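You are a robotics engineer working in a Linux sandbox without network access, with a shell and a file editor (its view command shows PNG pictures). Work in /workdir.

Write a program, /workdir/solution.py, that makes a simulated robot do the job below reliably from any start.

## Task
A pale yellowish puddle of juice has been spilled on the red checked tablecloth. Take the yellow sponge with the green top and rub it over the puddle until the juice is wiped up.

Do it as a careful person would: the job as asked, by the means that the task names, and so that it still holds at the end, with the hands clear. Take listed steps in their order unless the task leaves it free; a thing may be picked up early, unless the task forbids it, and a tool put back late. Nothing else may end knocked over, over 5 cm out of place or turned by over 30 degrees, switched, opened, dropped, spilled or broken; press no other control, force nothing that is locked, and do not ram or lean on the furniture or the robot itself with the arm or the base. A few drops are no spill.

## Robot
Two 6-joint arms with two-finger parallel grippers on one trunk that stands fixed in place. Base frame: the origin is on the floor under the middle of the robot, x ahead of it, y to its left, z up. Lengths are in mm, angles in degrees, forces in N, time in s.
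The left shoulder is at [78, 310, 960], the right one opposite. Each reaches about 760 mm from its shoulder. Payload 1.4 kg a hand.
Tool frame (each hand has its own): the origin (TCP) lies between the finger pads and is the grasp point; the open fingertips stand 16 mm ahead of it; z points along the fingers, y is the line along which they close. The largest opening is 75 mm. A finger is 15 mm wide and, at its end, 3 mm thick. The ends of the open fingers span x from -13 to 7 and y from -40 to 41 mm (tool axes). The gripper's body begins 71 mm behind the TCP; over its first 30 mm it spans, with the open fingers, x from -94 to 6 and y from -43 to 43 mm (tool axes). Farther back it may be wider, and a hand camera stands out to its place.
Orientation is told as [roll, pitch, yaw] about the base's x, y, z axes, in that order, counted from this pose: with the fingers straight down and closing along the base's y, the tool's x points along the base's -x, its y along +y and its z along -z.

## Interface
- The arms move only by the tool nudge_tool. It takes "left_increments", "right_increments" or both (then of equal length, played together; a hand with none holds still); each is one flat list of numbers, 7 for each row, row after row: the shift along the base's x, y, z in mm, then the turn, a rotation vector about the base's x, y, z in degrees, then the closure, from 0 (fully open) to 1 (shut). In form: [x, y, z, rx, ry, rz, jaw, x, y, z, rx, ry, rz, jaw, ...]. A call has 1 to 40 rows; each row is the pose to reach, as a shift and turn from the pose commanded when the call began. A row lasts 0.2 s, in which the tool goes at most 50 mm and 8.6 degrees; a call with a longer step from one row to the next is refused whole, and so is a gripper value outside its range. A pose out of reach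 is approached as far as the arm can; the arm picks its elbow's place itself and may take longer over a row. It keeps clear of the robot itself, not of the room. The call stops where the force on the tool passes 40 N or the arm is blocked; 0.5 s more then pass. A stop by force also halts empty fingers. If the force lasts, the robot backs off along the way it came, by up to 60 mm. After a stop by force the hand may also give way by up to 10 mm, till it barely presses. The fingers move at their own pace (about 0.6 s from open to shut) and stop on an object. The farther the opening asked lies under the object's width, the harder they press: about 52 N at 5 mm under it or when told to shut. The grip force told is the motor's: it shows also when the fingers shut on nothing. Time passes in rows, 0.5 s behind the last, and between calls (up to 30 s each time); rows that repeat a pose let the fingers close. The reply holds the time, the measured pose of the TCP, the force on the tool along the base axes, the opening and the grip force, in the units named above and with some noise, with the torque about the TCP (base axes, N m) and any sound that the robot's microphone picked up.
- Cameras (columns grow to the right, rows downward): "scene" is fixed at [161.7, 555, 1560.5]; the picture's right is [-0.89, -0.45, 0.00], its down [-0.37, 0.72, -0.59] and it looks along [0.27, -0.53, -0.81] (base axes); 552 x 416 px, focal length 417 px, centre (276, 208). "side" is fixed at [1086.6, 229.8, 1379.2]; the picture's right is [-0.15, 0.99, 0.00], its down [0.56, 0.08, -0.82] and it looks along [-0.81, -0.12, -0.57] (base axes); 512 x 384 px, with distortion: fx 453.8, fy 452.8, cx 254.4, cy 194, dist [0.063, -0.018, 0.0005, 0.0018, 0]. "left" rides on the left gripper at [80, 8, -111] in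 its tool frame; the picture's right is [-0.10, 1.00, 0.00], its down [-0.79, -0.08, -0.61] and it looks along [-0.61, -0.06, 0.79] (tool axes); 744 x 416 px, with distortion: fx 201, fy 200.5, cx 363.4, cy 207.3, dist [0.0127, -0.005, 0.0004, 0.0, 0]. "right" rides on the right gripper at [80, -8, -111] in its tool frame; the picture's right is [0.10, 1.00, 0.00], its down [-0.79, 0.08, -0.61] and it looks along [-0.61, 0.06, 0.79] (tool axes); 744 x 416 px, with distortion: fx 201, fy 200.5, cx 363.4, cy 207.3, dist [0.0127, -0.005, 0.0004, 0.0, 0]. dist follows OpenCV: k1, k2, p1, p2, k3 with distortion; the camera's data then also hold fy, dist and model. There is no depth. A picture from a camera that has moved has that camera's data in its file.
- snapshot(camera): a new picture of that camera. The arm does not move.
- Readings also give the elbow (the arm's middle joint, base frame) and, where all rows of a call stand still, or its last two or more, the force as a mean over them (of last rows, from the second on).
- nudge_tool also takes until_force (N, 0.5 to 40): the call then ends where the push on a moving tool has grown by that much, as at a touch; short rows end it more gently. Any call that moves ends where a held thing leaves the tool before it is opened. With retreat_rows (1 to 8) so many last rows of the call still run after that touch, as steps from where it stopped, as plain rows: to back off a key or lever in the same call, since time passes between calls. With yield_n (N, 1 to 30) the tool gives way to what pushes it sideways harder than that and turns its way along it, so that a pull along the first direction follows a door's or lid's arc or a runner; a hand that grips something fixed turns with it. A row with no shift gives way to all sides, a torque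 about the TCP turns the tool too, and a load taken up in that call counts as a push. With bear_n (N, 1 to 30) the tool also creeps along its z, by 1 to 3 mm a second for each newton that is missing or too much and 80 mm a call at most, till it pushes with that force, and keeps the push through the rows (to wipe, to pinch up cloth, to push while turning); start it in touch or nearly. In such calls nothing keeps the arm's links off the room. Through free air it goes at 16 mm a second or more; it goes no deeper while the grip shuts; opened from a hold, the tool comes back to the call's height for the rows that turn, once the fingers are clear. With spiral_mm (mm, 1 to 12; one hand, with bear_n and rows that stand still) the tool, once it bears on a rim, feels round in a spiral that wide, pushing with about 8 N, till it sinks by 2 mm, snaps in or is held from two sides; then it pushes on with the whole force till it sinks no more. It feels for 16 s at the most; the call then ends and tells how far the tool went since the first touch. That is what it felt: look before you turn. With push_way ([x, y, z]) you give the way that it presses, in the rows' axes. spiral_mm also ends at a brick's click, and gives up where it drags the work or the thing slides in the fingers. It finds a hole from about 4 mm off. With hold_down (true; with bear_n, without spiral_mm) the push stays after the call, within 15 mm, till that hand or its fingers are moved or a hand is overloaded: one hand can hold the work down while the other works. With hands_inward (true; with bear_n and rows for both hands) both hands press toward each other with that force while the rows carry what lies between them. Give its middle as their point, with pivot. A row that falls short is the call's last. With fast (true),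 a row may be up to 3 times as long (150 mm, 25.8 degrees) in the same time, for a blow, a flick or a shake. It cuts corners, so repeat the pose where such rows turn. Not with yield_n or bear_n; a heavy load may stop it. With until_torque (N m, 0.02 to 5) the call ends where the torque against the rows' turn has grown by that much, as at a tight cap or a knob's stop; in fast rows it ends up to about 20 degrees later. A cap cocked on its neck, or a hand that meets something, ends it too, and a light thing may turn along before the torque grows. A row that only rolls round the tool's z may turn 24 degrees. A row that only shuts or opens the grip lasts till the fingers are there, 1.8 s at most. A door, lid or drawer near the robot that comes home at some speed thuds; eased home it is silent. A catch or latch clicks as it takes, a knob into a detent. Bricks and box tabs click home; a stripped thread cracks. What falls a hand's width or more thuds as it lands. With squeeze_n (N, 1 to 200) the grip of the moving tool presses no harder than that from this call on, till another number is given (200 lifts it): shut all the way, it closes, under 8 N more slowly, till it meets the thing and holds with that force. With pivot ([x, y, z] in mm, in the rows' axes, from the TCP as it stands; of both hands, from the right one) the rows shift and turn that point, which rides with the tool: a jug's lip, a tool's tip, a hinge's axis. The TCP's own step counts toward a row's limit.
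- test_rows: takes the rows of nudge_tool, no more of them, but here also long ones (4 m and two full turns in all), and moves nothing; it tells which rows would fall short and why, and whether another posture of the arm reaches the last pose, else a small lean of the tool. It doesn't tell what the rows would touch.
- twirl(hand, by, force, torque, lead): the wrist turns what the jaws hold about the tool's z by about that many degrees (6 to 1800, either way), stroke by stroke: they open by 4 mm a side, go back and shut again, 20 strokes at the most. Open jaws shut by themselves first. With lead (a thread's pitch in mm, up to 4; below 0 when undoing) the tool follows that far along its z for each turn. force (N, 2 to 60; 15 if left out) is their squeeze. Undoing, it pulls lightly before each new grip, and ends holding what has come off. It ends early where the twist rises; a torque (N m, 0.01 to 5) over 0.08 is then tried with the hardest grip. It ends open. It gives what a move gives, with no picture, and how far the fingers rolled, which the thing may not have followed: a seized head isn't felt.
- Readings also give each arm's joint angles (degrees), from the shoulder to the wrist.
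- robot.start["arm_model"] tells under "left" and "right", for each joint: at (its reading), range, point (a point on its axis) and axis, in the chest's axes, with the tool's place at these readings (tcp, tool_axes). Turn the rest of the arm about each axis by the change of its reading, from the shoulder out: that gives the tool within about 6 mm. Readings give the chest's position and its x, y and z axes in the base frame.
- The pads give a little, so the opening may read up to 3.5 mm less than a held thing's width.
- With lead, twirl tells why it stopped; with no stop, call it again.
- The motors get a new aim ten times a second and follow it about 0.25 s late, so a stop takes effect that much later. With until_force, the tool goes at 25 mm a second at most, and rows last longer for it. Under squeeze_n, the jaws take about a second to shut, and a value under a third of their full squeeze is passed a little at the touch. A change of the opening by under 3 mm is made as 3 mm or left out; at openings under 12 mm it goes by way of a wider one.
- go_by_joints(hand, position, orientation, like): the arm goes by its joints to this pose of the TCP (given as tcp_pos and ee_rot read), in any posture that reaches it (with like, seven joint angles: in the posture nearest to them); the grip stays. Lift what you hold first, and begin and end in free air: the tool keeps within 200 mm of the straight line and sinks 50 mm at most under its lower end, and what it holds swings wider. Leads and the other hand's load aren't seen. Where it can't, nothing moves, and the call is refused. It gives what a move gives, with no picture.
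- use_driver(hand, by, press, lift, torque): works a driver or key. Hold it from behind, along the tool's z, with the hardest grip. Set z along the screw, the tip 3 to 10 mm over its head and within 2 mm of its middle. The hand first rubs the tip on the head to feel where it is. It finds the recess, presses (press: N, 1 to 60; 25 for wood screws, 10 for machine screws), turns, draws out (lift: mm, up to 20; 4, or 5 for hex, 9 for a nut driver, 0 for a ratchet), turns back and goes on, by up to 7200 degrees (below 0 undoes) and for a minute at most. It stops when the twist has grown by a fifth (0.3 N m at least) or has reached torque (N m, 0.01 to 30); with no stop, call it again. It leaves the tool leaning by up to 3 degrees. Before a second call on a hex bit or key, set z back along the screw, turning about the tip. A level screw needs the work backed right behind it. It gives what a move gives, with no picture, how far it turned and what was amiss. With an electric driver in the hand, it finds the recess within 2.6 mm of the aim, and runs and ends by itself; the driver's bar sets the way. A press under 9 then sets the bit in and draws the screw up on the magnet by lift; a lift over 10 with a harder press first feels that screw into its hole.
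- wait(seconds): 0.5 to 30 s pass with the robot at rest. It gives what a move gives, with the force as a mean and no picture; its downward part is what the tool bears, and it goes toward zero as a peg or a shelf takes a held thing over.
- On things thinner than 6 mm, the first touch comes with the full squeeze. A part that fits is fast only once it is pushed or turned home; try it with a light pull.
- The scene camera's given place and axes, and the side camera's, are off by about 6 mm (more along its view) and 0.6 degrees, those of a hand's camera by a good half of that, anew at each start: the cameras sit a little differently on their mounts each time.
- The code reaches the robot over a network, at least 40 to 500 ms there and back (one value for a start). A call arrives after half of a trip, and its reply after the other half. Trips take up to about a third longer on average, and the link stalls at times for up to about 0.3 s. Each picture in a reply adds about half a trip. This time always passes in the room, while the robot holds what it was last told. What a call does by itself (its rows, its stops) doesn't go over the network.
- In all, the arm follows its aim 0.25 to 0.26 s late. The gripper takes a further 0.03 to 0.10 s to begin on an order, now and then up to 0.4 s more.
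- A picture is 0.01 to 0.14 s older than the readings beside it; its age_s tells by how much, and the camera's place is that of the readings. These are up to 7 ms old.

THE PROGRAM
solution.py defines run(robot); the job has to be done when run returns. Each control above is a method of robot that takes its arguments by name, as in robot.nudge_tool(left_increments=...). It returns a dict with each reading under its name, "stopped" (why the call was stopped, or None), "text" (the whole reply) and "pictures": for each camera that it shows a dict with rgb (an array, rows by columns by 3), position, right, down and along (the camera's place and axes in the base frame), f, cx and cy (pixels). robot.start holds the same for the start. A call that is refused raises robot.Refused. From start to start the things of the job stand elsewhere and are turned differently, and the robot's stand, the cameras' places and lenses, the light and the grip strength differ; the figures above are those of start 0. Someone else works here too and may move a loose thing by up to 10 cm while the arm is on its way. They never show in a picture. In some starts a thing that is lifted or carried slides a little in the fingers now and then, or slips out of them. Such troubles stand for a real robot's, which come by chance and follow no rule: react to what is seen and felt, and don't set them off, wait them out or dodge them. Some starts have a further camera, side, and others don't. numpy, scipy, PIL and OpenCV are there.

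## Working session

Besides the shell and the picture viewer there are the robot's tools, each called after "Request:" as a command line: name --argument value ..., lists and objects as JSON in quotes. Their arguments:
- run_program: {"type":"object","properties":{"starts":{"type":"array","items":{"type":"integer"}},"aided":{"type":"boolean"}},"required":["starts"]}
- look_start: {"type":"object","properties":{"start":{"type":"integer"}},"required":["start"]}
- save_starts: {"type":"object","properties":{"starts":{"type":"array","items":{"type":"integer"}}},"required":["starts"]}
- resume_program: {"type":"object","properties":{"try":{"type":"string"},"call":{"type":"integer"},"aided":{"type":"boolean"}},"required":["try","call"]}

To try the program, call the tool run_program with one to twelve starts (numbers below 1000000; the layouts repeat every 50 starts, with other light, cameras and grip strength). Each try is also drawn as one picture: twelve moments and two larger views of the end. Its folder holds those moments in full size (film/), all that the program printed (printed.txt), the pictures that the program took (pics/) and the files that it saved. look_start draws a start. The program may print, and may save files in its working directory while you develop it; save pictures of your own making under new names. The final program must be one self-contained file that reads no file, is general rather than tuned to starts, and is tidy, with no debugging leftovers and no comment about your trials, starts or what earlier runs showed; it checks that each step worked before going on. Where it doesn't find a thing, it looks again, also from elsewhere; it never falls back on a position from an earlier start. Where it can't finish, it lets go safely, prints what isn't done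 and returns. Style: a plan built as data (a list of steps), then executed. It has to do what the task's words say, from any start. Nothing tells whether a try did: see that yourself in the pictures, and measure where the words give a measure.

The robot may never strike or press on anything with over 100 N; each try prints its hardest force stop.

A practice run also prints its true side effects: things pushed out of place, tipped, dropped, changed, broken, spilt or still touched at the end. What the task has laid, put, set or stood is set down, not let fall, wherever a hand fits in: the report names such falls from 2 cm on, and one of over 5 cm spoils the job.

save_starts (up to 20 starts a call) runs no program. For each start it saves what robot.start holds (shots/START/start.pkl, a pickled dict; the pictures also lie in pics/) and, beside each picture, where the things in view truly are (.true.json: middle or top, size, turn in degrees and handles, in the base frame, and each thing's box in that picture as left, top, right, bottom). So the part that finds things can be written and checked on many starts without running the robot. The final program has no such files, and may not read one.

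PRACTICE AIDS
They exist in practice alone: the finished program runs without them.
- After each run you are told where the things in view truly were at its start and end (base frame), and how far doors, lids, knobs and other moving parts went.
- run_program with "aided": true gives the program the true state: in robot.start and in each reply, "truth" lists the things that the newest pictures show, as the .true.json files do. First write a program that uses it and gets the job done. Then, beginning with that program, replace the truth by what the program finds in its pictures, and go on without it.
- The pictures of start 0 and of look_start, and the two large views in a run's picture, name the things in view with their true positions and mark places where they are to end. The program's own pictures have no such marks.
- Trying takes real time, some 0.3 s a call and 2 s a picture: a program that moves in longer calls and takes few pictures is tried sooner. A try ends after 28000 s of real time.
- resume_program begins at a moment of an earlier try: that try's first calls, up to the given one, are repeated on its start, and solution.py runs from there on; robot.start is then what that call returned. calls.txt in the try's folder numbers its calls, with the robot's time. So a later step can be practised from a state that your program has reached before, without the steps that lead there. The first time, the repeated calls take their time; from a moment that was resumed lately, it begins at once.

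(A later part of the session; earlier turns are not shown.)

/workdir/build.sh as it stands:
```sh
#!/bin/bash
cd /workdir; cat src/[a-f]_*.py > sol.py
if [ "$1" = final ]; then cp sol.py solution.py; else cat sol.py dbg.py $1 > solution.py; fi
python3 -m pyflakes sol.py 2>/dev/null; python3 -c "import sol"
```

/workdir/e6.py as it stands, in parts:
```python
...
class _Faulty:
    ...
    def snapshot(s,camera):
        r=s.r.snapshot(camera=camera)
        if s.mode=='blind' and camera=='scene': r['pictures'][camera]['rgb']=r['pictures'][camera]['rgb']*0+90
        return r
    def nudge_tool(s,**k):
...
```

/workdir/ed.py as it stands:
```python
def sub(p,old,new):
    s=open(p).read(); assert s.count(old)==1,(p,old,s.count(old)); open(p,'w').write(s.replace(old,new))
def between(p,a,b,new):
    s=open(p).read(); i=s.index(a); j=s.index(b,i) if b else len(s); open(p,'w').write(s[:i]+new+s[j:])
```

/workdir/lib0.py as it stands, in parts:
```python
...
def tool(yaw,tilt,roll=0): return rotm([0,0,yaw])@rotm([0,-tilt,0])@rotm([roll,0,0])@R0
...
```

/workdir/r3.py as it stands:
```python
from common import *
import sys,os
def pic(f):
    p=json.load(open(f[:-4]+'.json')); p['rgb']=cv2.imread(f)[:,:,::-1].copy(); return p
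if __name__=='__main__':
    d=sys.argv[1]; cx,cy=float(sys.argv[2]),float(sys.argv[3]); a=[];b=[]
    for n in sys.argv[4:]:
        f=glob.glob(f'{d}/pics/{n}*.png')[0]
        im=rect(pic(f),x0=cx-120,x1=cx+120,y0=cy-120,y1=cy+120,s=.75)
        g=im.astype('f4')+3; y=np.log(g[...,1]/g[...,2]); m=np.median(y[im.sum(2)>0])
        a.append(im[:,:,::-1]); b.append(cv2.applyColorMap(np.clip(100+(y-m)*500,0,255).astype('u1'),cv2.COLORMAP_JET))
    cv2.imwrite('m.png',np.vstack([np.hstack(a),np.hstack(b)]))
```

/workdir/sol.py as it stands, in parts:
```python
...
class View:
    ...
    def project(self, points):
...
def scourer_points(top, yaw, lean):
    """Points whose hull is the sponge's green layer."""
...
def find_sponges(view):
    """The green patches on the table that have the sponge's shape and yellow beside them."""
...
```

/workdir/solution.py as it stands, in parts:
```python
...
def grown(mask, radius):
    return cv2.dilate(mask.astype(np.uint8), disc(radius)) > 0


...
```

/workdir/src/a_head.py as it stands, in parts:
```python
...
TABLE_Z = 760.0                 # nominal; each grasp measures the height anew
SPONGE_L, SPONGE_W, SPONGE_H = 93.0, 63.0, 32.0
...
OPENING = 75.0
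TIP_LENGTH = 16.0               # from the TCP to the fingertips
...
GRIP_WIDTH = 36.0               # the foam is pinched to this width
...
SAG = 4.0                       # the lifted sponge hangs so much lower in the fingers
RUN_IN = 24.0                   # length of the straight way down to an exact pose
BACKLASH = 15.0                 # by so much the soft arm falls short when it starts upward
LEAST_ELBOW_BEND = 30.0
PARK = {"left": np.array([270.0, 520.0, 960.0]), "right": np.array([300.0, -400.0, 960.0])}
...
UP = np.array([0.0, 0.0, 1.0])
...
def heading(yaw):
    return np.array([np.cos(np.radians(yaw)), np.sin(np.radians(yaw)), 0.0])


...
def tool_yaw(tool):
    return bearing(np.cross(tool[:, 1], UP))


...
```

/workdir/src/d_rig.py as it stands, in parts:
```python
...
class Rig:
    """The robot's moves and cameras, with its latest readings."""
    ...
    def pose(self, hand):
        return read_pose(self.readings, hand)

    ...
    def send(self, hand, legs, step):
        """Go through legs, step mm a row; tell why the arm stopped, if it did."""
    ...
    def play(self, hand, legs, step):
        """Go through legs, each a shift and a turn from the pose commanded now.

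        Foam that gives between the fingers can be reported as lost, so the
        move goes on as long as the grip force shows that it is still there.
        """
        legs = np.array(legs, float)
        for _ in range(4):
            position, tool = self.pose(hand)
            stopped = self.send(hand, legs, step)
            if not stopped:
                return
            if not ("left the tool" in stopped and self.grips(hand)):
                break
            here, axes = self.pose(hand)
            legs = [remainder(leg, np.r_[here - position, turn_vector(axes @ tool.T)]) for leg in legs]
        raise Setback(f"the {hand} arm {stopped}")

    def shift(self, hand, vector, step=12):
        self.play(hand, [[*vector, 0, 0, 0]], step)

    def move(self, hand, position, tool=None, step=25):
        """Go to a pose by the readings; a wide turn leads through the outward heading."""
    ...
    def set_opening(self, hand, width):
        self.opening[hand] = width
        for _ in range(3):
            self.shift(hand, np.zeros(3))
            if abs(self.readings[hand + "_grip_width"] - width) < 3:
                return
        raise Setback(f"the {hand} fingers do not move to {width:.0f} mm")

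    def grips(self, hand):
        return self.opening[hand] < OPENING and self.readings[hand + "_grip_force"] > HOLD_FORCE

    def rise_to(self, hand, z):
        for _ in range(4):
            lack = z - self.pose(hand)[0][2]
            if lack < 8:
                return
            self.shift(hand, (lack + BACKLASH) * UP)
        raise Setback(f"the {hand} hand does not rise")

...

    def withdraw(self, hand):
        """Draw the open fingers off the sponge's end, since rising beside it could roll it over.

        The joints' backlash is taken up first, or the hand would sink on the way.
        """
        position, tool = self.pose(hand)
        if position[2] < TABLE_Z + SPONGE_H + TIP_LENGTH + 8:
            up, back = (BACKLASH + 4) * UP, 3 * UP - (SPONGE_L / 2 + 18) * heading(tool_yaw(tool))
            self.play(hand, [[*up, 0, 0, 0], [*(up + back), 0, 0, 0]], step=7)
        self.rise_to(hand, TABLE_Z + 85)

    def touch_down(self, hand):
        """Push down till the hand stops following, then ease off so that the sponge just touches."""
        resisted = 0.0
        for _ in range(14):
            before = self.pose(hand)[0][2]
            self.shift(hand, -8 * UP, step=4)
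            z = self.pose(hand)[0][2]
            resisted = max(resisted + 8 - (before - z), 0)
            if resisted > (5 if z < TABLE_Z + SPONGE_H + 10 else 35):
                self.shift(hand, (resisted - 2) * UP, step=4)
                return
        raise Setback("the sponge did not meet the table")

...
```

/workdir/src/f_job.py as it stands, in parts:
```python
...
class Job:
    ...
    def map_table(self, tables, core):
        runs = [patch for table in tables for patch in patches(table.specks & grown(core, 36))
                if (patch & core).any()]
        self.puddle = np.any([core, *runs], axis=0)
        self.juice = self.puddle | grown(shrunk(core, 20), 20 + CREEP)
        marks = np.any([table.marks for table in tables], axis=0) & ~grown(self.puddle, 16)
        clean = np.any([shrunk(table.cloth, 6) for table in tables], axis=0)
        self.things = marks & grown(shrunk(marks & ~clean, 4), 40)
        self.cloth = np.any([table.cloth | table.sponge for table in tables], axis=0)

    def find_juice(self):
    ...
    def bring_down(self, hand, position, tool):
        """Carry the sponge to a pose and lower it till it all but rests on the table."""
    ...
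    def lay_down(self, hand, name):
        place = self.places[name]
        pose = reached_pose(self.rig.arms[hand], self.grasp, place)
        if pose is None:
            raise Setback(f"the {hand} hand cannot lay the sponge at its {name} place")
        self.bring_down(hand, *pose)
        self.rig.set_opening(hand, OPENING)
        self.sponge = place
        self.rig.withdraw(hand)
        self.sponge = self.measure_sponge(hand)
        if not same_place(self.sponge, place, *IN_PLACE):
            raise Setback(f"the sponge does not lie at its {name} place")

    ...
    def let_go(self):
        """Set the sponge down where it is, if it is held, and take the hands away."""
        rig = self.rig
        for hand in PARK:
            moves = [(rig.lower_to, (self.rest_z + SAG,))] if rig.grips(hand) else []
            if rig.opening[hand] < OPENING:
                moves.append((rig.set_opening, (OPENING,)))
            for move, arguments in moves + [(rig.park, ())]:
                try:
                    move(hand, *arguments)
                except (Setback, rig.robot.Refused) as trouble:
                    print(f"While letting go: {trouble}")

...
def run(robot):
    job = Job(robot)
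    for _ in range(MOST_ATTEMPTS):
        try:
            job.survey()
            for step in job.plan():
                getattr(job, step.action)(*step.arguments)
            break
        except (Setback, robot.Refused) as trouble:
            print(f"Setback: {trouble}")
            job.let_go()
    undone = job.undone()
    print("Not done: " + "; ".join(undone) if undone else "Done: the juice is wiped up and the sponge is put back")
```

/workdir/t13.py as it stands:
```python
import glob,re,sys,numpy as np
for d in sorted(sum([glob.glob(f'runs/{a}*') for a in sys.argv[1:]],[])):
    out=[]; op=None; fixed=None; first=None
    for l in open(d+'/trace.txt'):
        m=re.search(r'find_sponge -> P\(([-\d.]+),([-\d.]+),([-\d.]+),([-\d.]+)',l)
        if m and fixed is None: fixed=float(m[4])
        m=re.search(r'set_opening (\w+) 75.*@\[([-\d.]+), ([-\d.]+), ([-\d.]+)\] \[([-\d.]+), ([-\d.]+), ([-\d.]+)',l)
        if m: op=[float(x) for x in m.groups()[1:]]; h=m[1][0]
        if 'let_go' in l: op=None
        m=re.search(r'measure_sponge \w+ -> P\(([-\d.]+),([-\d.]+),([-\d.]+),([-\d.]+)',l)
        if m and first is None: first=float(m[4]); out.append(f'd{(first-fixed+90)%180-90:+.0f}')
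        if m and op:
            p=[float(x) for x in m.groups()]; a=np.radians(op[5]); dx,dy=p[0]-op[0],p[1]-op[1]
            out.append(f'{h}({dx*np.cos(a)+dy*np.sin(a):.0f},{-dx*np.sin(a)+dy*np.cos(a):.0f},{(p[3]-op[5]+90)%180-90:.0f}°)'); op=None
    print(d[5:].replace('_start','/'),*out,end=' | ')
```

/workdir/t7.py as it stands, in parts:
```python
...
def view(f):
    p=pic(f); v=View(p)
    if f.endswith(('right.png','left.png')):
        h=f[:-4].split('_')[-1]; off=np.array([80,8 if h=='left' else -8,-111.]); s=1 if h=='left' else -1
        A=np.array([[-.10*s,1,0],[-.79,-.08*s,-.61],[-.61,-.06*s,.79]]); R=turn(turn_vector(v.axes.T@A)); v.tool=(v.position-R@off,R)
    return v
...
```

View /workdir/m.png

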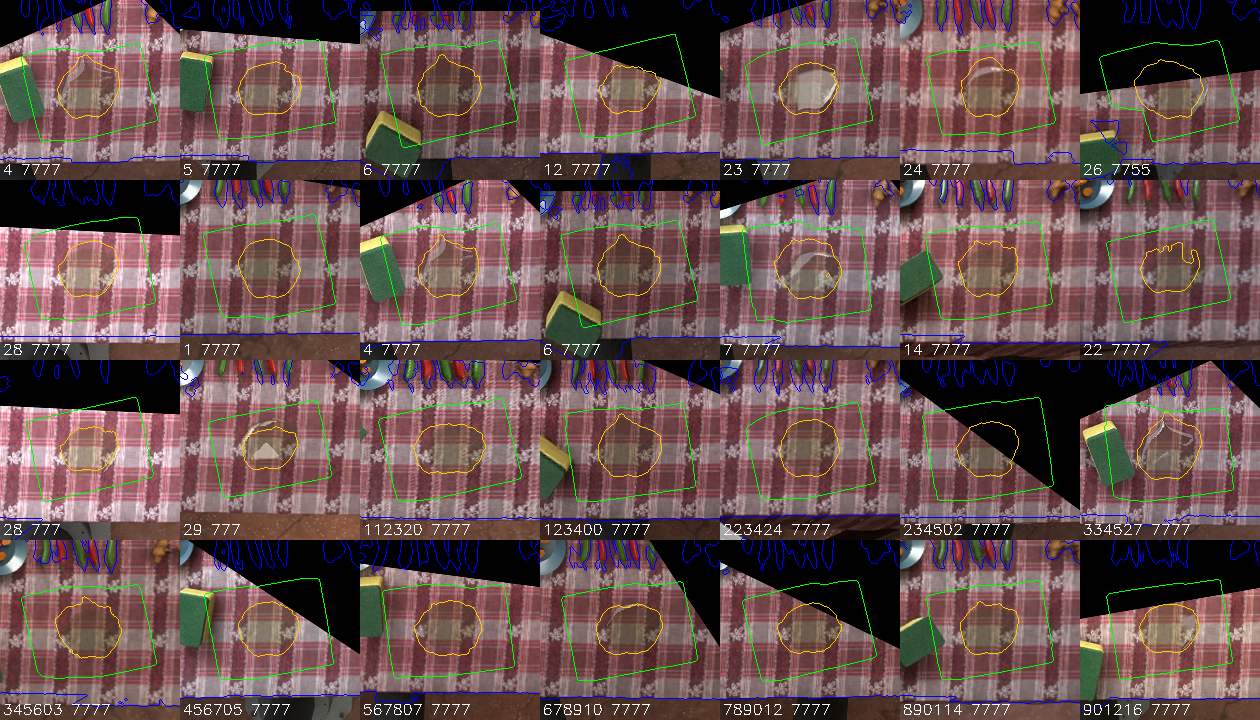

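```bash
cd /workdir; python3 - <<'E'
from ed import *
sub('src/f_job.py','''        marks = np.any([table.marks for table in tables], axis=0) & ~grown(self.puddle, 16)
''','''        sponge = np.any([table.sponge for table in tables], axis=0)
        marks = np.any([table.marks for table in tables], axis=0) & ~grown(self.puddle | sponge, 16)
''')
sub('src/f_job.py','''        self.cloth = np.any([table.cloth | table.sponge for table in tables], axis=0)
''','''        self.cloth = np.any([table.cloth for table in tables], axis=0) | sponge
''')
E
./build.sh final; python3 - <<'E'
import re,ast
s=open('/workdir/solution.py').read(); L=s.split('\n')
print(len(L),'lines; longest',max(map(len,L)),[i+1 for i,l in enumerate(L) if len(l)>112])
t=ast.parse(s)
names=[n.id for x in t.body if isinstance(x,ast.Assign) for tg in x.targets for n in ast.walk(tg) if isinstance(n,ast.Name)]
names+=[n.name for n in ast.walk(t) if isinstance(n,(ast.FunctionDef,ast.ClassDef))]
names+=[a.asname or a.name for x in t.body if isinstance(x,(ast.Import,ast.ImportFrom)) for a in x.names]
names+=re.findall(r'self\.(\w+) =',s)
print('used once:',sorted({n for n in names if len(re.findall(r'\b'+n+r'\b',s))<2}))
for i,l in enumerate(L):
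    if re.match(r'(def |class |@|# ---)',l):
        j=i-1
        while L[j].startswith(('#','@')): j-=1
        k=0
        while L[j-k]=='': k+=1
        if k!=2 and not L[j-k].startswith('# ---'): print('blank lines',i+1,k,l)
E
grep -n "open(\|pickle\|truth" solution.py; tail -c 200 solution.py | od -c | tail -2
```

```text
1013 lines; longest 115 [1012]
used once: ['run']
0000300       b   a   c   k   "   )  \n
0000310
```

```bash
cd /workdir; python3 - <<'E'
from ed import *
sub('src/d_rig.py','''        for _ in range(4):
            lack = z - self.pose(hand)[0][2]
            if lack < 8:
                return
            self.shift(hand, (lack + BACKLASH) * UP)
''','''        for _ in range(5):
            lack = z - self.pose(hand)[0][2]
            if lack < 6:
                return
            self.shift(hand, max(lack, 10) * UP)
''')
sub('src/d_rig.py','up, back = (BACKLASH + 4) * UP,','up, back = BACKLASH * UP,')
sub('src/a_head.py','BACKLASH = 15.0 ','BACKLASH = 19.0 ')
sub('src/f_job.py','''    print("Not done: " + "; ".join(undone) if undone else "Done: the juice is wiped up and the sponge is put back")
''','''    if undone:
        print("Not done: " + "; ".join(undone))
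    else:
        print("Done: the juice is wiped up and the sponge is put back")
''')
E
./build.sh e6.py; echo ok
```

```text
ok
```

Request:
run_program --starts '[1,7,9,13,19,26,24,12]'

```text
start 1: the program ran to its end; ended at 271 s after 185 calls; force stops 0; side effects: none; picture: runs/021_start1/film.png
truly, at the start (base frame, mm): sponge middle [409.0, 221.0, 776.0]; ginger slice middle [649.0, 219.0, 768.0], turned -20.0 degrees; ginger slice middle [654.0, 248.0, 773.0], turned -170.0 degrees; ginger slice middle [652.0, 248.0, 768.0], turned -90.0 degrees; turmeric slice middle [652.0, 120.0, 768.0], turned 120.0 degrees; white saucer middle [665.0, 230.0, 769.0], turned -90.0 degrees; turmeric slice middle [647.0, 86.0, 767.0], turned 50.0 degrees; candle middle [640.0, 365.0, 782.0], turned -90.0 degrees; ginger slice middle [677.0, 209.0, 767.0], turned 50.0 degrees; turmeric slice middle [669.0, 103.0, 773.0], turned -170.0 degrees; ginger slice middle [683.0, 240.0, 768.0], turned 120.0 degrees; blue saucer middle [665.0, 95.0, 769.0], turned -90.0 degrees; turmeric slice middle [667.0, 100.0, 768.0], turned -90.0 degrees; turmeric slice middle [676.0, 78.0, 769.0], turned -20.0 degrees; chilli middle [658.0, -34.0, 763.0], turned -93.0 degrees; chilli middle [659.0, -73.0, 763.0], turned -95.0 degrees
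truly, at the end (base frame, mm): sponge middle [407.0, 222.0, 776.0]; white lid middle [655.0, -385.0, 875.0], turned -90.0 degrees; empty jar middle [655.0, -385.0, 819.0], turned -90.0 degrees; turmeric root middle [648.0, -281.0, 768.0], turned -90.0 degrees; candle middle [640.0, 365.0, 782.0], turned -90.0 degrees; measuring jug middle [705.0, -500.0, 818.0], turned -30.0 degrees; turmeric root middle [660.0, -234.0, 768.0], turned -90.0 degrees; lemon wedge middle [671.0, 582.0, 770.0], turned -85.0 degrees
MODE noside
Setback: the sponge does not lie at its home place
Setback: the sponge does not lie at its home place
Setback: the sponge does not lie at its home place
Done: the juice is wiped up and the sponge is put back

start 7: the program ran to its end; ended at 195 s after 109 calls; force stops 0; side effects: none; picture: runs/021_start7/film.png
truly, at the start (base frame, mm): sponge middle [642.0, 13.0, 776.0]
truly, at the end (base frame, mm): sponge middle [641.0, 11.0, 776.0]
MODE noside
Done: the juice is wiped up and the sponge is put back

start 9: the program ran to its end; ended at 246 s after 132 calls; force stops 0; side effects: none; picture: runs/021_start9/film.png
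truly, at the start (base frame, mm): sponge middle [544.0, 246.0, 776.0]; chilli middle [708.0, -185.0, 763.0], turned -89.0 degrees; chilli middle [709.0, -151.0, 764.0], turned -90.0 degrees; chilli middle [709.0, -123.0, 763.0], turned -95.0 degrees; chilli middle [708.0, -84.0, 763.0], turned -93.0 degrees; chilli middle [709.0, -53.0, 764.0], turned -90.0 degrees; turmeric root middle [709.0, -284.0, 768.0], turned -90.0 degrees; turmeric root middle [698.0, -331.0, 768.0], turned -90.0 degrees; turmeric slice middle [697.0, 36.0, 767.0], turned 50.0 degrees; blue saucer middle [715.0, 45.0, 769.0], turned -90.0 degrees; turmeric slice middle [726.0, 28.0, 769.0], turned -20.0 degrees; turmeric slice middle [702.0, 70.0, 768.0], turned 120.0 degrees; turmeric slice middle [719.0, 53.0, 773.0], turned -170.0 degrees; turmeric slice middle [718.0, 50.0, 768.0], turned -90.0 degrees; lemon wedge middle [721.0, 531.0, 770.0], turned -85.0 degrees; white lid middle [705.0, -435.0, 875.0], turned -90.0 degrees
truly, at the end (base frame, mm): sponge middle [545.0, 250.0, 776.0]; white lid middle [705.0, -435.0, 875.0], turned -90.0 degrees; empty jar middle [705.0, -435.0, 819.0], turned -90.0 degrees; turmeric root middle [698.0, -331.0, 768.0], turned -90.0 degrees
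MODE carry
INJECT drop
Setback: the sponge does not sit in the left hand
Done: the juice is wiped up and the sponge is put back

start 13: the program ran to its end; ended at 212 s after 141 calls; force stops 0; side effects: none; picture: runs/021_start13/film.png
truly, at the start (base frame, mm): sponge middle [483.0, 146.0, 776.0]; ginger slice middle [699.0, 219.0, 768.0], turned -20.0 degrees; ginger slice middle [704.0, 247.0, 773.0], turned -170.0 degrees; ginger slice middle [702.0, 248.0, 768.0], turned -90.0 degrees; turmeric slice middle [702.0, 120.0, 768.0], turned 120.0 degrees; turmeric slice middle [697.0, 86.0, 767.0], turned 50.0 degrees; white saucer middle [715.0, 230.0, 769.0], turned -90.0 degrees; turmeric slice middle [719.0, 103.0, 773.0], turned -170.0 degrees; candle middle [690.0, 365.0, 782.0], turned -90.0 degrees; blue saucer middle [715.0, 95.0, 769.0], turned -90.0 degrees; ginger slice middle [727.0, 209.0, 767.0], turned 50.0 degrees; turmeric slice middle [718.0, 100.0, 768.0], turned -90.0 degrees; ginger slice middle [733.0, 240.0, 768.0], turned 120.0 degrees; turmeric slice middle [726.0, 78.0, 769.0], turned -20.0 degrees; chilli middle [709.0, -3.0, 764.0], turned -90.0 degrees; chilli middle [708.0, -135.0, 763.0], turned -89.0 degrees
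truly, at the end (base frame, mm): sponge middle [482.0, 148.0, 776.0]; white lid middle [705.0, -385.0, 875.0], turned -90.0 degrees; empty jar middle [705.0, -385.0, 819.0], turned -90.0 degrees
MODE wipe
INJECT drop
Setback: the sponge does not lie at its home place
Done: the juice is wiped up and the sponge is put back

start 19: the program ran to its end; ended at 113 s after 72 calls; force stops 0; side effects: none; picture: runs/021_start19/film.png
truly, at the start (base frame, mm): sponge middle [457.0, 66.0, 776.0]; candle middle [640.0, 365.0, 782.0], turned -90.0 degrees; lemon wedge middle [671.0, 581.0, 770.0], turned -85.0 degrees; lemon wedge middle [672.0, 627.0, 770.0], turned -98.0 degrees; steel plate middle [690.0, 605.0, 770.0], turned -90.0 degrees; lemon wedge middle [702.0, 581.0, 771.0], turned -88.0 degrees; lemon wedge middle [703.0, 630.0, 771.0], turned -91.0 degrees; chilli middle [658.0, -135.0, 763.0], turned -89.0 degrees; white lid middle [655.0, -385.0, 875.0], turned -90.0 degrees; lemon wedge middle [732.0, 581.0, 770.0], turned -100.0 degrees; turmeric root middle [659.0, -234.0, 768.0], turned -90.0 degrees; chilli middle [659.0, -101.0, 764.0], turned -90.0 degrees; turmeric root middle [648.0, -281.0, 768.0], turned -90.0 degrees; lemon wedge middle [731.0, 630.0, 770.0], turned -83.0 degrees
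truly, at the end (base frame, mm): sponge middle [455.0, 59.0, 776.0]; white lid middle [655.0, -385.0, 875.0], turned -90.0 degrees; empty jar middle [655.0, -385.0, 819.0], turned -90.0 degrees; turmeric root middle [648.0, -281.0, 768.0], turned -90.0 degrees; candle middle [640.0, 365.0, 782.0], turned -90.0 degrees; measuring jug middle [705.0, -500.0, 818.0], turned -30.0 degrees; turmeric root middle [659.0, -234.0, 768.0], turned -90.0 degrees; lemon wedge middle [671.0, 581.0, 770.0], turned -85.0 degrees
MODE stale
Setback: the right hand does not see the sponge
Done: the juice is wiped up and the sponge is put back

start 26: the program ran to its end; ended at 124 s after 74 calls; force stops 0; side effects: none; picture: runs/021_start26/film.png
truly, at the start (base frame, mm): sponge middle [436.0, 122.0, 776.0]; chilli middle [708.0, -85.0, 763.0], turned -89.0 degrees; turmeric root middle [709.0, -184.0, 768.0], turned -90.0 degrees; turmeric root middle [698.0, -231.0, 768.0], turned -90.0 degrees; chilli middle [709.0, -51.0, 764.0], turned -90.0 degrees; white lid middle [705.0, -335.0, 875.0], turned -90.0 degrees; chilli middle [709.0, -23.0, 763.0], turned -95.0 degrees
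truly, at the end (base frame, mm): sponge middle [432.0, 123.0, 776.0]; white lid middle [705.0, -335.0, 875.0], turned -90.0 degrees; empty jar middle [705.0, -335.0, 819.0], turned -90.0 degrees
MODE wipe
INJECT drop
Done: the juice is wiped up and the sponge is put back

start 24: the program ran to its end; ended at 191 s after 115 calls; force stops 0; side effects: none; picture: runs/021_start24/film.png
truly, at the start (base frame, mm): sponge middle [629.0, 237.0, 776.0]
truly, at the end (base frame, mm): sponge middle [628.0, 236.0, 776.0]
MODE back
INJECT drop
Done: the juice is wiped up and the sponge is put back

start 12: the program ran to its end; ended at 175 s after 115 calls; force stops 0; side effects: none; picture: runs/021_start12/film.png
truly, at the start (base frame, mm): sponge middle [547.0, 277.0, 776.0]
truly, at the end (base frame, mm): sponge middle [547.0, 276.0, 776.0]; white lid middle [705.0, -335.0, 875.0], turned -90.0 degrees; empty jar middle [705.0, -335.0, 819.0], turned -90.0 degrees
MODE wipe
INJECT drop
Done: the juice is wiped up and the sponge is put back
```

```bash
cd /workdir; for s in 1 13; do echo == $s; grep -m1 "measure_sponge" runs/021_start$s/trace.txt; grep -B13 "lay_down.*EXC" runs/021_start$s/trace.txt | grep -v "^--" | cut -c1-135 | head -$([ $s = 1 ] && echo 28 || echo 14); done; python3 t13.py 021
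```

```text
== 1
[20.9] measure_sponge left -> P(410,218,795.5,-48)  
[158.0] pick_up left home () ->   
[161.1] move left [405.2, 219.9, 818.7] .. ->  @[406.3, 217.0, 825.5] [-1.1, -10.3, -47.2] F[7.7, -2.6, -2.2] g37.4/7.8 
[161.1] check_hold left ->  @[406.3, 217.0, 825.5] [-1.1, -10.3, -47.2] F[7.7, -2.6, -2.2] g37.4/7.8 0 Grasp(tilt=10, roll=0, back=0) 
   stroke [409.3, 220.4, 816.4] [0.4, -11.2, -48.1] [-0.3, -0.6, 1.3] 37.4 7.6
[163.5] approach left [405.2, 219.9, 808.7] .. ->  @[409.3, 220.4, 816.4] [0.4, -11.2, -48.1] F[-0.3, -0.6, 1.3] g37.4/7.6 
   stroke [405.2, 219.3, 803.2] [0.0, -10.0, -47.9] [0.2, 1.3, 1.3] 37.4 7.3
[165.7] approach left [405.2, 219.9, 802.7] .. ->  @[405.2, 219.3, 803.2] [0.0, -10.0, -47.9] F[0.2, 1.3, 1.3] g37.4/7.3 
[165.7] check_hold left ->  @[405.2, 219.3, 803.2] [0.0, -10.0, -47.9] F[0.2, 1.3, 1.3] g37.4/7.3 0 Grasp(tilt=10, roll=0, back=0) 
[167.0] lower_to left 792.7 ->  @[405.2, 219.1, 793.1] [0.0, -10.0, -47.9] F[3.2, 0.2, 0.8] g37.4/7.7 
[168.1] set_opening left 75.0 ->  @[404.9, 219.3, 792.1] [-0.1, -10.1, -47.7] F[1.3, 0.6, 1.5] g75.1/0.0 
   stroke [358.0, 267.3, 808.1] [-0.3, -8.9, -47.4] [5.5, -1.4, -2.3] 75.1 0.1
[172.7] withdraw left ->  @[355.7, 268.4, 841.8] [-0.4, -8.7, -47.3] F[2.0, -0.2, -2.7] g75.1/0.0 
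[172.7] measure_sponge left -> P(381,273,794.0,-51)  
[172.7] lay_down left home -> EXC  
[191.6] pick_up left home () ->   
[193.4] move left [405.2, 219.9, 818.1] .. ->  @[407.0, 219.1, 825.3] [0.8, -10.8, -47.9] F[-3.6, 1.3, 0.8] g37.4/8.3 
[193.4] check_hold left ->  @[407.0, 219.1, 825.3] [0.8, -10.8, -47.9] F[-3.6, 1.3, 0.8] g37.4/8.3 0 Grasp(tilt=10, roll=0, back=0) 
   stroke [408.8, 219.3, 810.9] [-0.1, -10.2, -47.7] [-1.0, 0.4, 1.6] 37.4 7.6
[195.8] approach left [405.2, 219.9, 808.1] .. ->  @[408.8, 219.3, 810.9] [-0.1, -10.2, -47.7] F[-1.0, 0.4, 1.6] g37.4/7.6 
   stroke [404.9, 218.7, 802.5] [0.3, -10.0, -47.9] [0.2, 0.5, 1.9] 37.4 7.1
[198.0] approach left [405.2, 219.9, 802.1] .. ->  @[404.9, 218.7, 802.5] [0.3, -10.0, -47.9] F[0.2, 0.5, 1.9] g37.4/7.1 
[198.0] check_hold left ->  @[404.9, 218.7, 802.5] [0.3, -10.0, -47.9] F[0.2, 0.5, 1.9] g37.4/7.1 0 Grasp(tilt=10, roll=0, back=0) 
[199.3] lower_to left 792.1 ->  @[405.6, 218.9, 792.5] [0.3, -10.1, -47.9] F[-3.1, 0.9, 1.6] g37.4/7.7 
[200.3] set_opening left 75.0 ->  @[406.0, 218.8, 792.0] [0.4, -10.3, -47.7] F[0.0, -0.3, 1.3] g75.1/0.0 
   stroke [358.7, 267.9, 806.6] [-0.1, -8.8, -47.1] [4.3, -1.7, -2.4] 75.1 0.1
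[204.9] withdraw left ->  @[356.2, 268.6, 842.6] [-0.2, -8.7, -47.2] F[2.1, -1.8, -1.8] g75.1/0.1 
[204.9] measure_sponge left -> P(385,262,794.5,-58)  
[204.9] lay_down left home -> EXC  
== 13
[21.8] measure_sponge left -> P(483,143,794.5,-26)  
[160.9] pick_up left home () ->   
[163.3] move left [478.8, 144.2, 818.3] .. ->  @[480.1, 140.5, 825.2] [-0.7, -20.3, -25.6] F[6.7, -3.4, -1.1] g37.3/7.8 
[163.3] check_hold left ->  @[480.1, 140.5, 825.2] [-0.7, -20.3, -25.6] F[6.7, -3.4, -1.1] g37.3/7.8 0 Grasp(tilt=20, roll=0, back=0) 
   stroke [482.3, 145.6, 819.0] [-0.4, -21.3, -25.9] [-2.0, 0.6, 1.9] 37.3 7.9
[165.7] approach left [478.8, 144.2, 808.3] .. ->  @[482.3, 145.6, 819.0] [-0.4, -21.3, -25.9] F[-2.0, 0.6, 1.9] g37.3/7.9 
   stroke [479.1, 143.9, 802.5] [0.2, -20.0, -26.3] [-0.5, 0.6, 1.1] 37.3 7.9
[167.9] approach left [478.8, 144.2, 802.3] .. ->  @[479.1, 143.9, 802.5] [0.2, -20.0, -26.3] F[-0.5, 0.6, 1.1] g37.3/7.9 
[167.9] check_hold left ->  @[479.1, 143.9, 802.5] [0.2, -20.0, -26.3] F[-0.5, 0.6, 1.1] g37.3/7.9 0 Grasp(tilt=20, roll=0, back=0) 
[169.3] lower_to left 792.3 ->  @[479.3, 143.6, 793.8] [0.2, -20.1, -26.3] F[0.3, 0.1, 2.2] g37.3/8.2 
[170.3] set_opening left 75.0 ->  @[479.0, 143.3, 792.7] [0.2, -20.1, -26.3] F[0.4, 0.0, 1.8] g75.0/0.0 
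   stroke [417.3, 171.2, 805.0] [0.2, -18.8, -26.2] [4.3, -2.1, -0.4] 75.0 0.0
[174.9] withdraw left ->  @[415.3, 172.3, 842.7] [0.2, -18.7, -26.2] F[-0.5, 0.4, -2.3] g75.0/0.1 
[174.9] measure_sponge left -> P(462,174,794.0,-23)  
[174.9] lay_down left home -> EXC  
021/1 d+1 l(2,3,-0°) r(-2,2,9°) l(-56,18,-3°) l(-46,14,-10°) l(-39,20,8°) l(-1,3,-0°) | 021/12 d-1 l(2,-2,-2°) r(6,6,4°) l(4,-1,-0°) | 021/13 d+1 l(4,2,0°) r(7,-3,6°) l(-29,20,3°) l(2,4,1°) | 021/19 d+1 r(-4,1,-0°) | 021/24 d+0 l(7,-2,-7°) r(10,1,3°) l(6,-2,-5°) | 021/26 d+0 r(9,2,-0°) | 021/7 d+1 l(18,-8,-8°) r(8,-1,-1°) l(15,-4,-5°) | 021/9 d-1 l(3,2,-0°) r(-8,4,17°) l(-1,2,-0°) | 
```

```bash
cd /workdir; grep -A7 "lay_down.*EXC" runs/021_start1/trace.txt | grep "find_sponge"; grep -A7 "lay_down.*EXC" runs/021_start13/trace.txt | grep "find_sponge"; cat > t22.py <<'E'
from t7 import *
def near(d,p,h='left'): return min(glob.glob(d+f'/pics/*{h}.png'),key=lambda f:np.linalg.norm(view(f).tool[0]-p))
out=[]
for d,p in(('runs/021_start1',[355.7,268.4,841.8]),('runs/021_start1',[356.2,268.6,842.6]),('runs/021_start13',[415.3,172.3,842.7]),('runs/017_start1',[356,269,857])):
    f=near(d,np.array(p)); v=view(f); im=cv2.imread(f)
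    S=find_sponges(v)
    for s in S:
        q=v.project(scourer_points(s.top,s.yaw,s.lean)).astype('f4'); cv2.polylines(im,[cv2.convexHull(q).round().astype('i4')],True,(255,0,255),1)
    print(f,[(s.top.round(),round(s.yaw),s.lean.round(1),round(s.misfit,1)) for s in S])
    out.append(cv2.resize(im[130:320,250:480],None,fx=1.5,fy=1.5))
cv2.imwrite('m.png',np.hstack(out))
E
python3 t22.py
```

```text
[175.3] find_sponge -> P(381,273,794.0,-51)  
[207.6] find_sponge -> P(385,262,794.5,-58)  
[239.2] find_sponge -> P(393,262,795.0,-40)  
[178.2] find_sponge -> P(462,174,794.0,-23)  
runs/021_start1/pics/214_left.png [(array([403., 223., 797.]), -48, array([ 0.1, -0.4]), np.float64(0.5))]
runs/021_start1/pics/214_left.png [(array([403., 223., 797.]), -48, array([ 0.1, -0.4]), np.float64(0.5))]
runs/021_start13/pics/138_left.png [(array([465., 171., 792.]), -23, array([-1.5,  0.4]), np.float64(0.4))]
runs/017_start1/pics/133_left.png [(array([403., 222., 797.]), -45, array([ 0.2, -0.2]), np.float64(0.4))]
```

View /workdir/m.png

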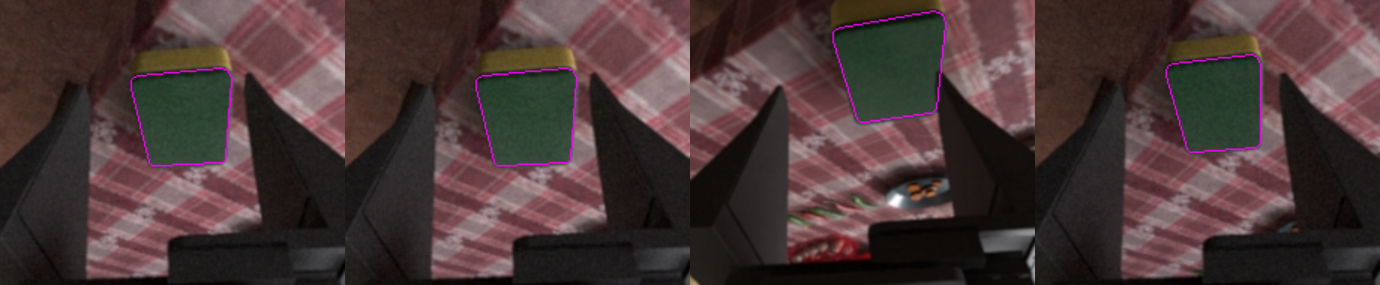

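```bash
cd /workdir; awk '$2>166 && $2<173' runs/021_start1/calls.txt; cat > solution.py <<'E'
import numpy as np
def run(robot):
    R=robot.start; p0=np.array(R['left_tcp_pos']); a=np.radians(-47.7)
    h=np.array([np.cos(a),np.sin(a),0]); l=np.array([-h[1],h[0],0])
    robot.snapshot(camera='left')
    for v in [[0,0,10],[0,0,9]]+[list(-13*h+[0,0,.6])]*5+[[0,0,20]]*2:
        R=robot.nudge_tool(left_increments=[float(x)/2 for x in v]+[0,0,0,0]+[float(x) for x in v]+[0,0,0,0]); d=np.array(R['left_tcp_pos'])-p0
        print(np.round([d@h,d@l,d[2]],1),R['left_ee_rot']); robot.snapshot(camera='left')
E
```

```text
105 167.0 s nudge_tool
106 168.1 s nudge_tool
107 171.2 s nudge_tool
108 172.7 s nudge_tool
109 172.8 s snapshot
```

Request:
resume_program --try "021_start1" --call 106

```text
start 1: the program ran to its end; ended at 179 s after 19 calls; force stops 0; side effects: none; picture: runs/022_start1/film.png
truly, at the start (base frame, mm): sponge middle [409.0, 221.0, 776.0]; ginger slice middle [649.0, 219.0, 768.0], turned -20.0 degrees; ginger slice middle [654.0, 248.0, 773.0], turned -170.0 degrees; ginger slice middle [652.0, 248.0, 768.0], turned -90.0 degrees; turmeric slice middle [652.0, 120.0, 768.0], turned 120.0 degrees; white saucer middle [665.0, 230.0, 769.0], turned -90.0 degrees; turmeric slice middle [647.0, 86.0, 767.0], turned 50.0 degrees; candle middle [640.0, 365.0, 782.0], turned -90.0 degrees; ginger slice middle [677.0, 209.0, 767.0], turned 50.0 degrees; turmeric slice middle [669.0, 103.0, 773.0], turned -170.0 degrees; ginger slice middle [683.0, 240.0, 768.0], turned 120.0 degrees; blue saucer middle [665.0, 95.0, 769.0], turned -90.0 degrees; turmeric slice middle [667.0, 100.0, 768.0], turned -90.0 degrees; turmeric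 slice middle [676.0, 78.0, 769.0], turned -20.0 degrees; chilli middle [658.0, -34.0, 763.0], turned -93.0 degrees; chilli middle [659.0, -73.0, 763.0], turned -95.0 degrees
truly, at the end (base frame, mm): sponge middle [378.0, 274.0, 776.0]; ginger slice middle [652.0, 248.0, 768.0], turned -90.0 degrees; candle middle [640.0, 365.0, 782.0], turned -90.0 degrees; ginger slice middle [654.0, 248.0, 773.0], turned -170.0 degrees; ginger slice middle [649.0, 219.0, 768.0], turned -20.0 degrees; white saucer middle [665.0, 230.0, 769.0], turned -90.0 degrees; ginger slice middle [677.0, 209.0, 767.0], turned 50.0 degrees; ginger slice middle [683.0, 240.0, 768.0], turned 120.0 degrees; turmeric slice middle [652.0, 120.0, 768.0], turned 120.0 degrees; turmeric slice middle [647.0, 86.0, 767.0], turned 50.0 degrees; turmeric slice middle [669.0, 103.0, 773.0], turned -170.0 degrees; turmeric slice middle [667.0, 100.0, 768.0], turned -90.0 degrees; blue saucer middle [665.0, 95.0, 769.0], turned -90.0 degrees; white lid middle [655.0, -385.0, 875.0], turned -90.0 degrees; turmeric slice middle [676.0, 78.0, 769.0], turned -20.0 degrees; empty jar middle [655.0, -385.0, 819.0], turned -90.0 degrees
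[-4.5 -2.7  0.7] [-0.7, -9.1, -47.5]
[-6.1 -4.   8.2] [-0.9, -8.8, -47.6]
[-13.1  -2.5  12.6] [-0.4, -9.3, -47.6]
[-25.4  -1.5  13.2] [-0.2, -9.4, -47.6]
[-39.6  -1.4  13.7] [-0.2, -9.1, -47.5]
[-54.2  -1.6  14.2] [-0.3, -8.8, -47.4]
[-66.5  -1.4  15.4] [-0.2, -8.9, -47.5]
[-70.3  -4.2  32.3] [-0.5, -8.4, -47.4]
[-69.9  -3.2  53. ] [-0.4, -8.6, -47.4]
```

```bash
cd /workdir; cat > t23.py <<'E'
import glob,cv2,sys,numpy as np
fs=sorted(glob.glob(sys.argv[1]+'/pics/*'+sys.argv[2]+'.png'))[-10:]
t=[cv2.resize(cv2.imread(f)[50:290,260:490],None,fx=1.15,fy=1.15) for f in fs]
while len(t)%5: t.append(t[0]*0)
cv2.imwrite('m.png',(np.vstack([np.hstack(t[k:k+5]) for k in range(0,len(t),5)])*1.4).clip(0,255).astype('u1'))
E
python3 t23.py runs/022_start1 left
```

```text
(no output)
```

View /workdir/m.png

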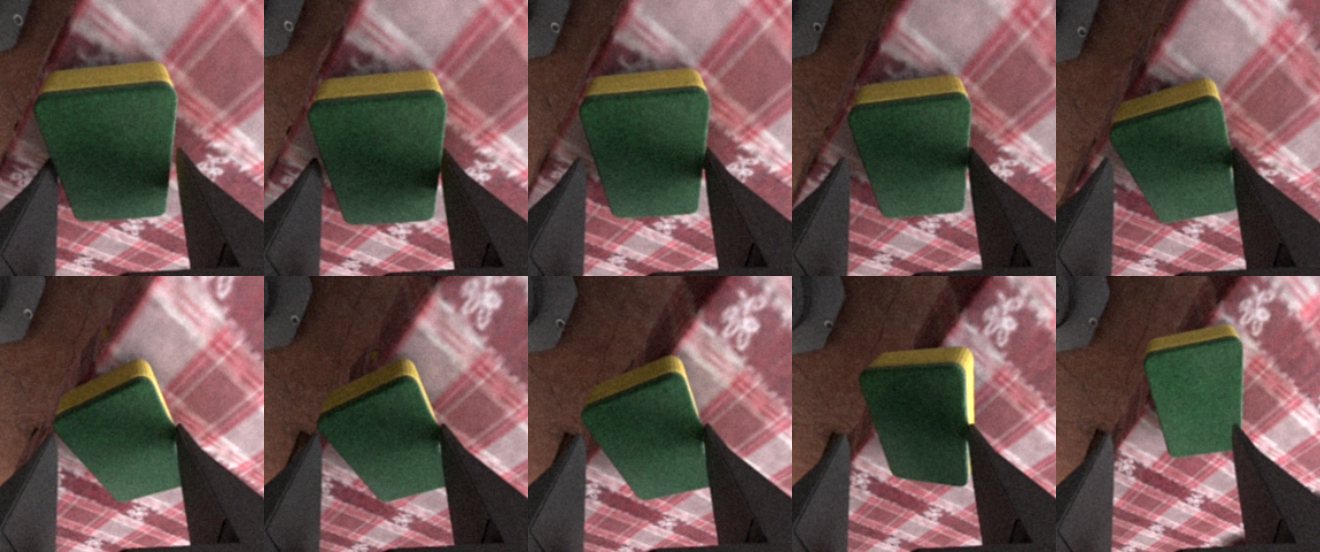

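```bash
cd /workdir; python3 - <<'E'
from ed import *
s=open('src/d_rig.py').read()
a=s.index('    def withdraw'); b=s.index('    def touch_down')
s=s[:a]+'''    def withdraw(self, hand):
        """Open the fingers and draw them off the sponge's end; rising beside it could roll it over.

        A short first move is repeated till the soft joints follow, so that the long one runs true.
        """
        position, tool = self.pose(hand)
        if position[2] < TABLE_Z + SPONGE_H + TIP_LENGTH + 8:
            back = -heading(tool_yaw(tool)) - 0.04 * UP
            for _ in range(6):
                self.move(hand, position + LEAD_IN * back, tool, step=5)
                if np.linalg.norm(position + LEAD_IN * back - self.pose(hand)[0]) < 1:
                    break
            self.set_opening(hand, OPENING)
            self.shift(hand, (SPONGE_L / 2 + 20) * back, step=7)
        self.rise_to(hand, TABLE_Z + 90)

'''+s[b:]
open('src/d_rig.py','w').write(s)
s=open('src/a_head.py').read()
import re
s=re.sub(r'BACKLASH = .*\n','LEAD_IN = 8.0                   # the move that takes up the joints\' slack before letting go\n',s)
open('src/a_head.py','w').write(s)
sub('src/f_job.py','''        self.bring_down(hand, *pose)
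        self.rig.set_opening(hand, OPENING)
        self.sponge = place
''','''        position, tool = pose
        self.bring_down(hand, position + LEAD_IN * heading(tool_yaw(tool)), tool)
        self.sponge = place
''')
sub('src/f_job.py','''            moves = [(rig.lower_to, (self.rest_z + SAG,))] if rig.grips(hand) else []
            if rig.opening[hand] < OPENING:
''','''            moves = [(rig.lower_to, (self.rest_z + SAG,)), (rig.withdraw, ())] if rig.grips(hand) else []
            if rig.opening[hand] < OPENING:
''')
E
cat > e8.py <<'E'

def run(robot):
    rig=Rig.__new__(Rig); rig.robot=robot; rig.readings=R=robot.start
    hand=min(PARK,key=lambda h:R[h+'_grip_width']); rig.opening={h:OPENING for h in PARK}; rig.opening[hand]=GRIP_WIDTH
    p0,t0=rig.pose(hand); h=heading(tool_yaw(t0)); l=np.cross(UP,h); send=rig.send
    def logged(hand,legs,step):
        n=4 if np.linalg.norm(legs[0][:2])>40 else 1
        for _ in range(n):
            r=send(hand,legs/n,step); d=rig.pose(hand)[0]-p0; print(np.round([d@h,d@l,d[2]],1).tolist(),round(rig.readings[hand+'_grip_width']),r or '',end='; ')
        return r
    rig.send=logged; print(p0); rig.withdraw(hand); robot.snapshot(camera=hand)
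E
./build.sh e8.py; awk '$2>167 && $2<171' runs/021_start13/calls.txt
```

```text
108 167.9 s nudge_tool
109 168.0 s snapshot
110 169.3 s nudge_tool
111 170.3 s nudge_tool
```

Request:
resume_program --try "021_start1" --call 105

```text
start 1: the program ran to its end; ended at 181 s after 13 calls; force stops 0; side effects: none; picture: runs/023_start1/film.png
truly, at the start (base frame, mm): sponge middle [409.0, 221.0, 776.0]; ginger slice middle [649.0, 219.0, 768.0], turned -20.0 degrees; ginger slice middle [654.0, 248.0, 773.0], turned -170.0 degrees; ginger slice middle [652.0, 248.0, 768.0], turned -90.0 degrees; turmeric slice middle [652.0, 120.0, 768.0], turned 120.0 degrees; white saucer middle [665.0, 230.0, 769.0], turned -90.0 degrees; turmeric slice middle [647.0, 86.0, 767.0], turned 50.0 degrees; candle middle [640.0, 365.0, 782.0], turned -90.0 degrees; ginger slice middle [677.0, 209.0, 767.0], turned 50.0 degrees; turmeric slice middle [669.0, 103.0, 773.0], turned -170.0 degrees; ginger slice middle [683.0, 240.0, 768.0], turned 120.0 degrees; blue saucer middle [665.0, 95.0, 769.0], turned -90.0 degrees; turmeric slice middle [667.0, 100.0, 768.0], turned -90.0 degrees; turmeric slice middle [676.0, 78.0, 769.0], turned -20.0 degrees; chilli middle [658.0, -34.0, 763.0], turned -93.0 degrees; chilli middle [659.0, -73.0, 763.0], turned -95.0 degrees
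truly, at the end (base frame, mm): sponge middle [397.0, 228.0, 776.0]; candle middle [640.0, 365.0, 782.0], turned -90.0 degrees; ginger slice middle [652.0, 248.0, 768.0], turned -90.0 degrees; ginger slice middle [654.0, 248.0, 773.0], turned -170.0 degrees; ginger slice middle [649.0, 219.0, 768.0], turned -20.0 degrees; white saucer middle [665.0, 230.0, 769.0], turned -90.0 degrees; ginger slice middle [677.0, 209.0, 767.0], turned 50.0 degrees; ginger slice middle [683.0, 240.0, 768.0], turned 120.0 degrees; turmeric slice middle [652.0, 120.0, 768.0], turned 120.0 degrees; turmeric slice middle [647.0, 86.0, 767.0], turned 50.0 degrees; white lid middle [655.0, -385.0, 875.0], turned -90.0 degrees; turmeric slice middle [669.0, 103.0, 773.0], turned -170.0 degrees; turmeric slice middle [667.0, 100.0, 768.0], turned -90.0 degrees; blue saucer middle [665.0, 95.0, 769.0], turned -90.0 degrees; empty jar middle [655.0, -385.0, 819.0], turned -90.0 degrees; turmeric slice middle [676.0, 78.0, 769.0], turned -20.0 degrees
[405.3 219.1 793.1]
[-2.7, 0.9, -3.2] 37 ; [-4.9, 0.9, -2.5] 37 ; [-8.6, -0.1, -1.6] 37 ; [-10.6, -1.3, -1.2] 37 ; [-13.2, -3.3, 1.2] 37 ; [-11.5, -1.8, 0.7] 37 ; [-10.0, -0.4, 0.3] 75 ; [-26.8, -1.5, -3.1] 75 ; [-43.9, -0.5, -3.7] 75 ; [-60.3, -0.6, -4.5] 75 ; [-77.0, 0.1, -4.9] 75 ; [-80.0, -1.1, 54.8] 75 ;
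```

Request:
resume_program --try "018_start11" --call 85

```text
start 11: the program ran to its end; ended at 164 s after 14 calls; force stops 0; side effects: none; picture: runs/024_start11/film.png
truly, at the start (base frame, mm): sponge middle [531.0, 77.0, 776.0]; turmeric slice middle [647.0, 136.0, 767.0], turned 50.0 degrees; turmeric slice middle [652.0, 170.0, 768.0], turned 120.0 degrees; white lid middle [655.0, -335.0, 875.0], turned -90.0 degrees; chilli middle [659.0, 47.0, 764.0], turned -90.0 degrees; chilli middle [658.0, -85.0, 763.0], turned -89.0 degrees; turmeric slice middle [669.0, 153.0, 773.0], turned -170.0 degrees; blue saucer middle [665.0, 145.0, 769.0], turned -90.0 degrees; turmeric root middle [659.0, -184.0, 768.0], turned -90.0 degrees; turmeric root middle [648.0, -231.0, 768.0], turned -90.0 degrees; turmeric slice middle [668.0, 150.0, 768.0], turned -90.0 degrees; chilli middle [658.0, 16.0, 763.0], turned -93.0 degrees; chilli middle [659.0, -51.0, 764.0], turned -90.0 degrees; turmeric slice middle [676.0, 128.0, 769.0], turned -20.0 degrees; ginger slice middle [649.0, 269.0, 768.0], turned -20.0 degrees; chilli middle [659.0, -23.0, 763.0], turned -95.0 degrees
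truly, at the end (base frame, mm): sponge middle [478.0, 98.0, 776.0]; chilli middle [659.0, 47.0, 764.0], turned -90.0 degrees; chilli middle [658.0, 16.0, 763.0], turned -93.0 degrees; turmeric slice middle [647.0, 136.0, 767.0], turned 50.0 degrees; chilli middle [659.0, -23.0, 763.0], turned -95.0 degrees; chilli middle [659.0, -51.0, 764.0], turned -90.0 degrees; turmeric slice middle [652.0, 170.0, 768.0], turned 120.0 degrees; blue saucer middle [665.0, 145.0, 769.0], turned -90.0 degrees; turmeric slice middle [669.0, 153.0, 773.0], turned -170.0 degrees; turmeric slice middle [668.0, 150.0, 768.0], turned -90.0 degrees; turmeric slice middle [676.0, 128.0, 769.0], turned -20.0 degrees; chilli middle [658.0, -85.0, 763.0], turned -89.0 degrees; ginger slice middle [649.0, 269.0, 768.0], turned -20.0 degrees; turmeric root middle [659.0, -184.0, 768.0], turned -90.0 degrees; ginger slice middle [677.0, 259.0, 767.0], turned 50.0 degrees; white saucer middle [665.0, 280.0, 769.0], turned -90.0 degrees
[486.  107.6 794.3]
[-1.3, 0.4, -2.7] 37 ; [-5.1, 0.3, -0.8] 36 ; [-6.8, 0.9, -0.3] 36 ; [-6.6, -0.9, -1.2] 36 ; [-7.1, 0.1, -1.2] 36 ; [-8.6, 0.9, -1.0] 36 ; [-18.2, -2.3, -4.2] 75 ; [-36.5, -3.7, -12.6] 75 ; [-53.9, -4.9, -13.1] 75 ; [-71.3, -4.2, -13.1] 75 ; [-88.4, -2.9, -13.3] 75 ; [-92.5, -3.7, 48.5] 75 ; [-92.6, -4.3, 57.6] 75 ;
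```

```bash
cd /workdir; python3 - <<'E'
from ed import *
sub('src/d_rig.py','Open the fingers and draw them off','Draw the open fingers off')
sub('src/d_rig.py','''            self.set_opening(hand, OPENING)
            self.shift(hand, (SPONGE_L / 2 + 20) * back, step=7)
''','''            self.shift(hand, (SPONGE_L / 2 + 20 - LEAD_IN) * back, step=7)
''')
sub('src/a_head.py',"slack before letting go","slack before a straight one")
sub('src/a_head.py',"the move that takes","the short move that takes")
sub('src/f_job.py','''        position, tool = pose
        self.bring_down(hand, position + LEAD_IN * heading(tool_yaw(tool)), tool)
''','''        self.bring_down(hand, *pose)
        self.rig.set_opening(hand, OPENING)
''')
sub('src/f_job.py','''(self.rest_z + SAG,)), (rig.withdraw, ())] if''','''(self.rest_z + SAG,))] if''')
sub('e8.py','print(p0); ','print(p0); rig.set_opening(hand,OPENING); ')
E
./build.sh e8.py
```

```text
(no output)
```

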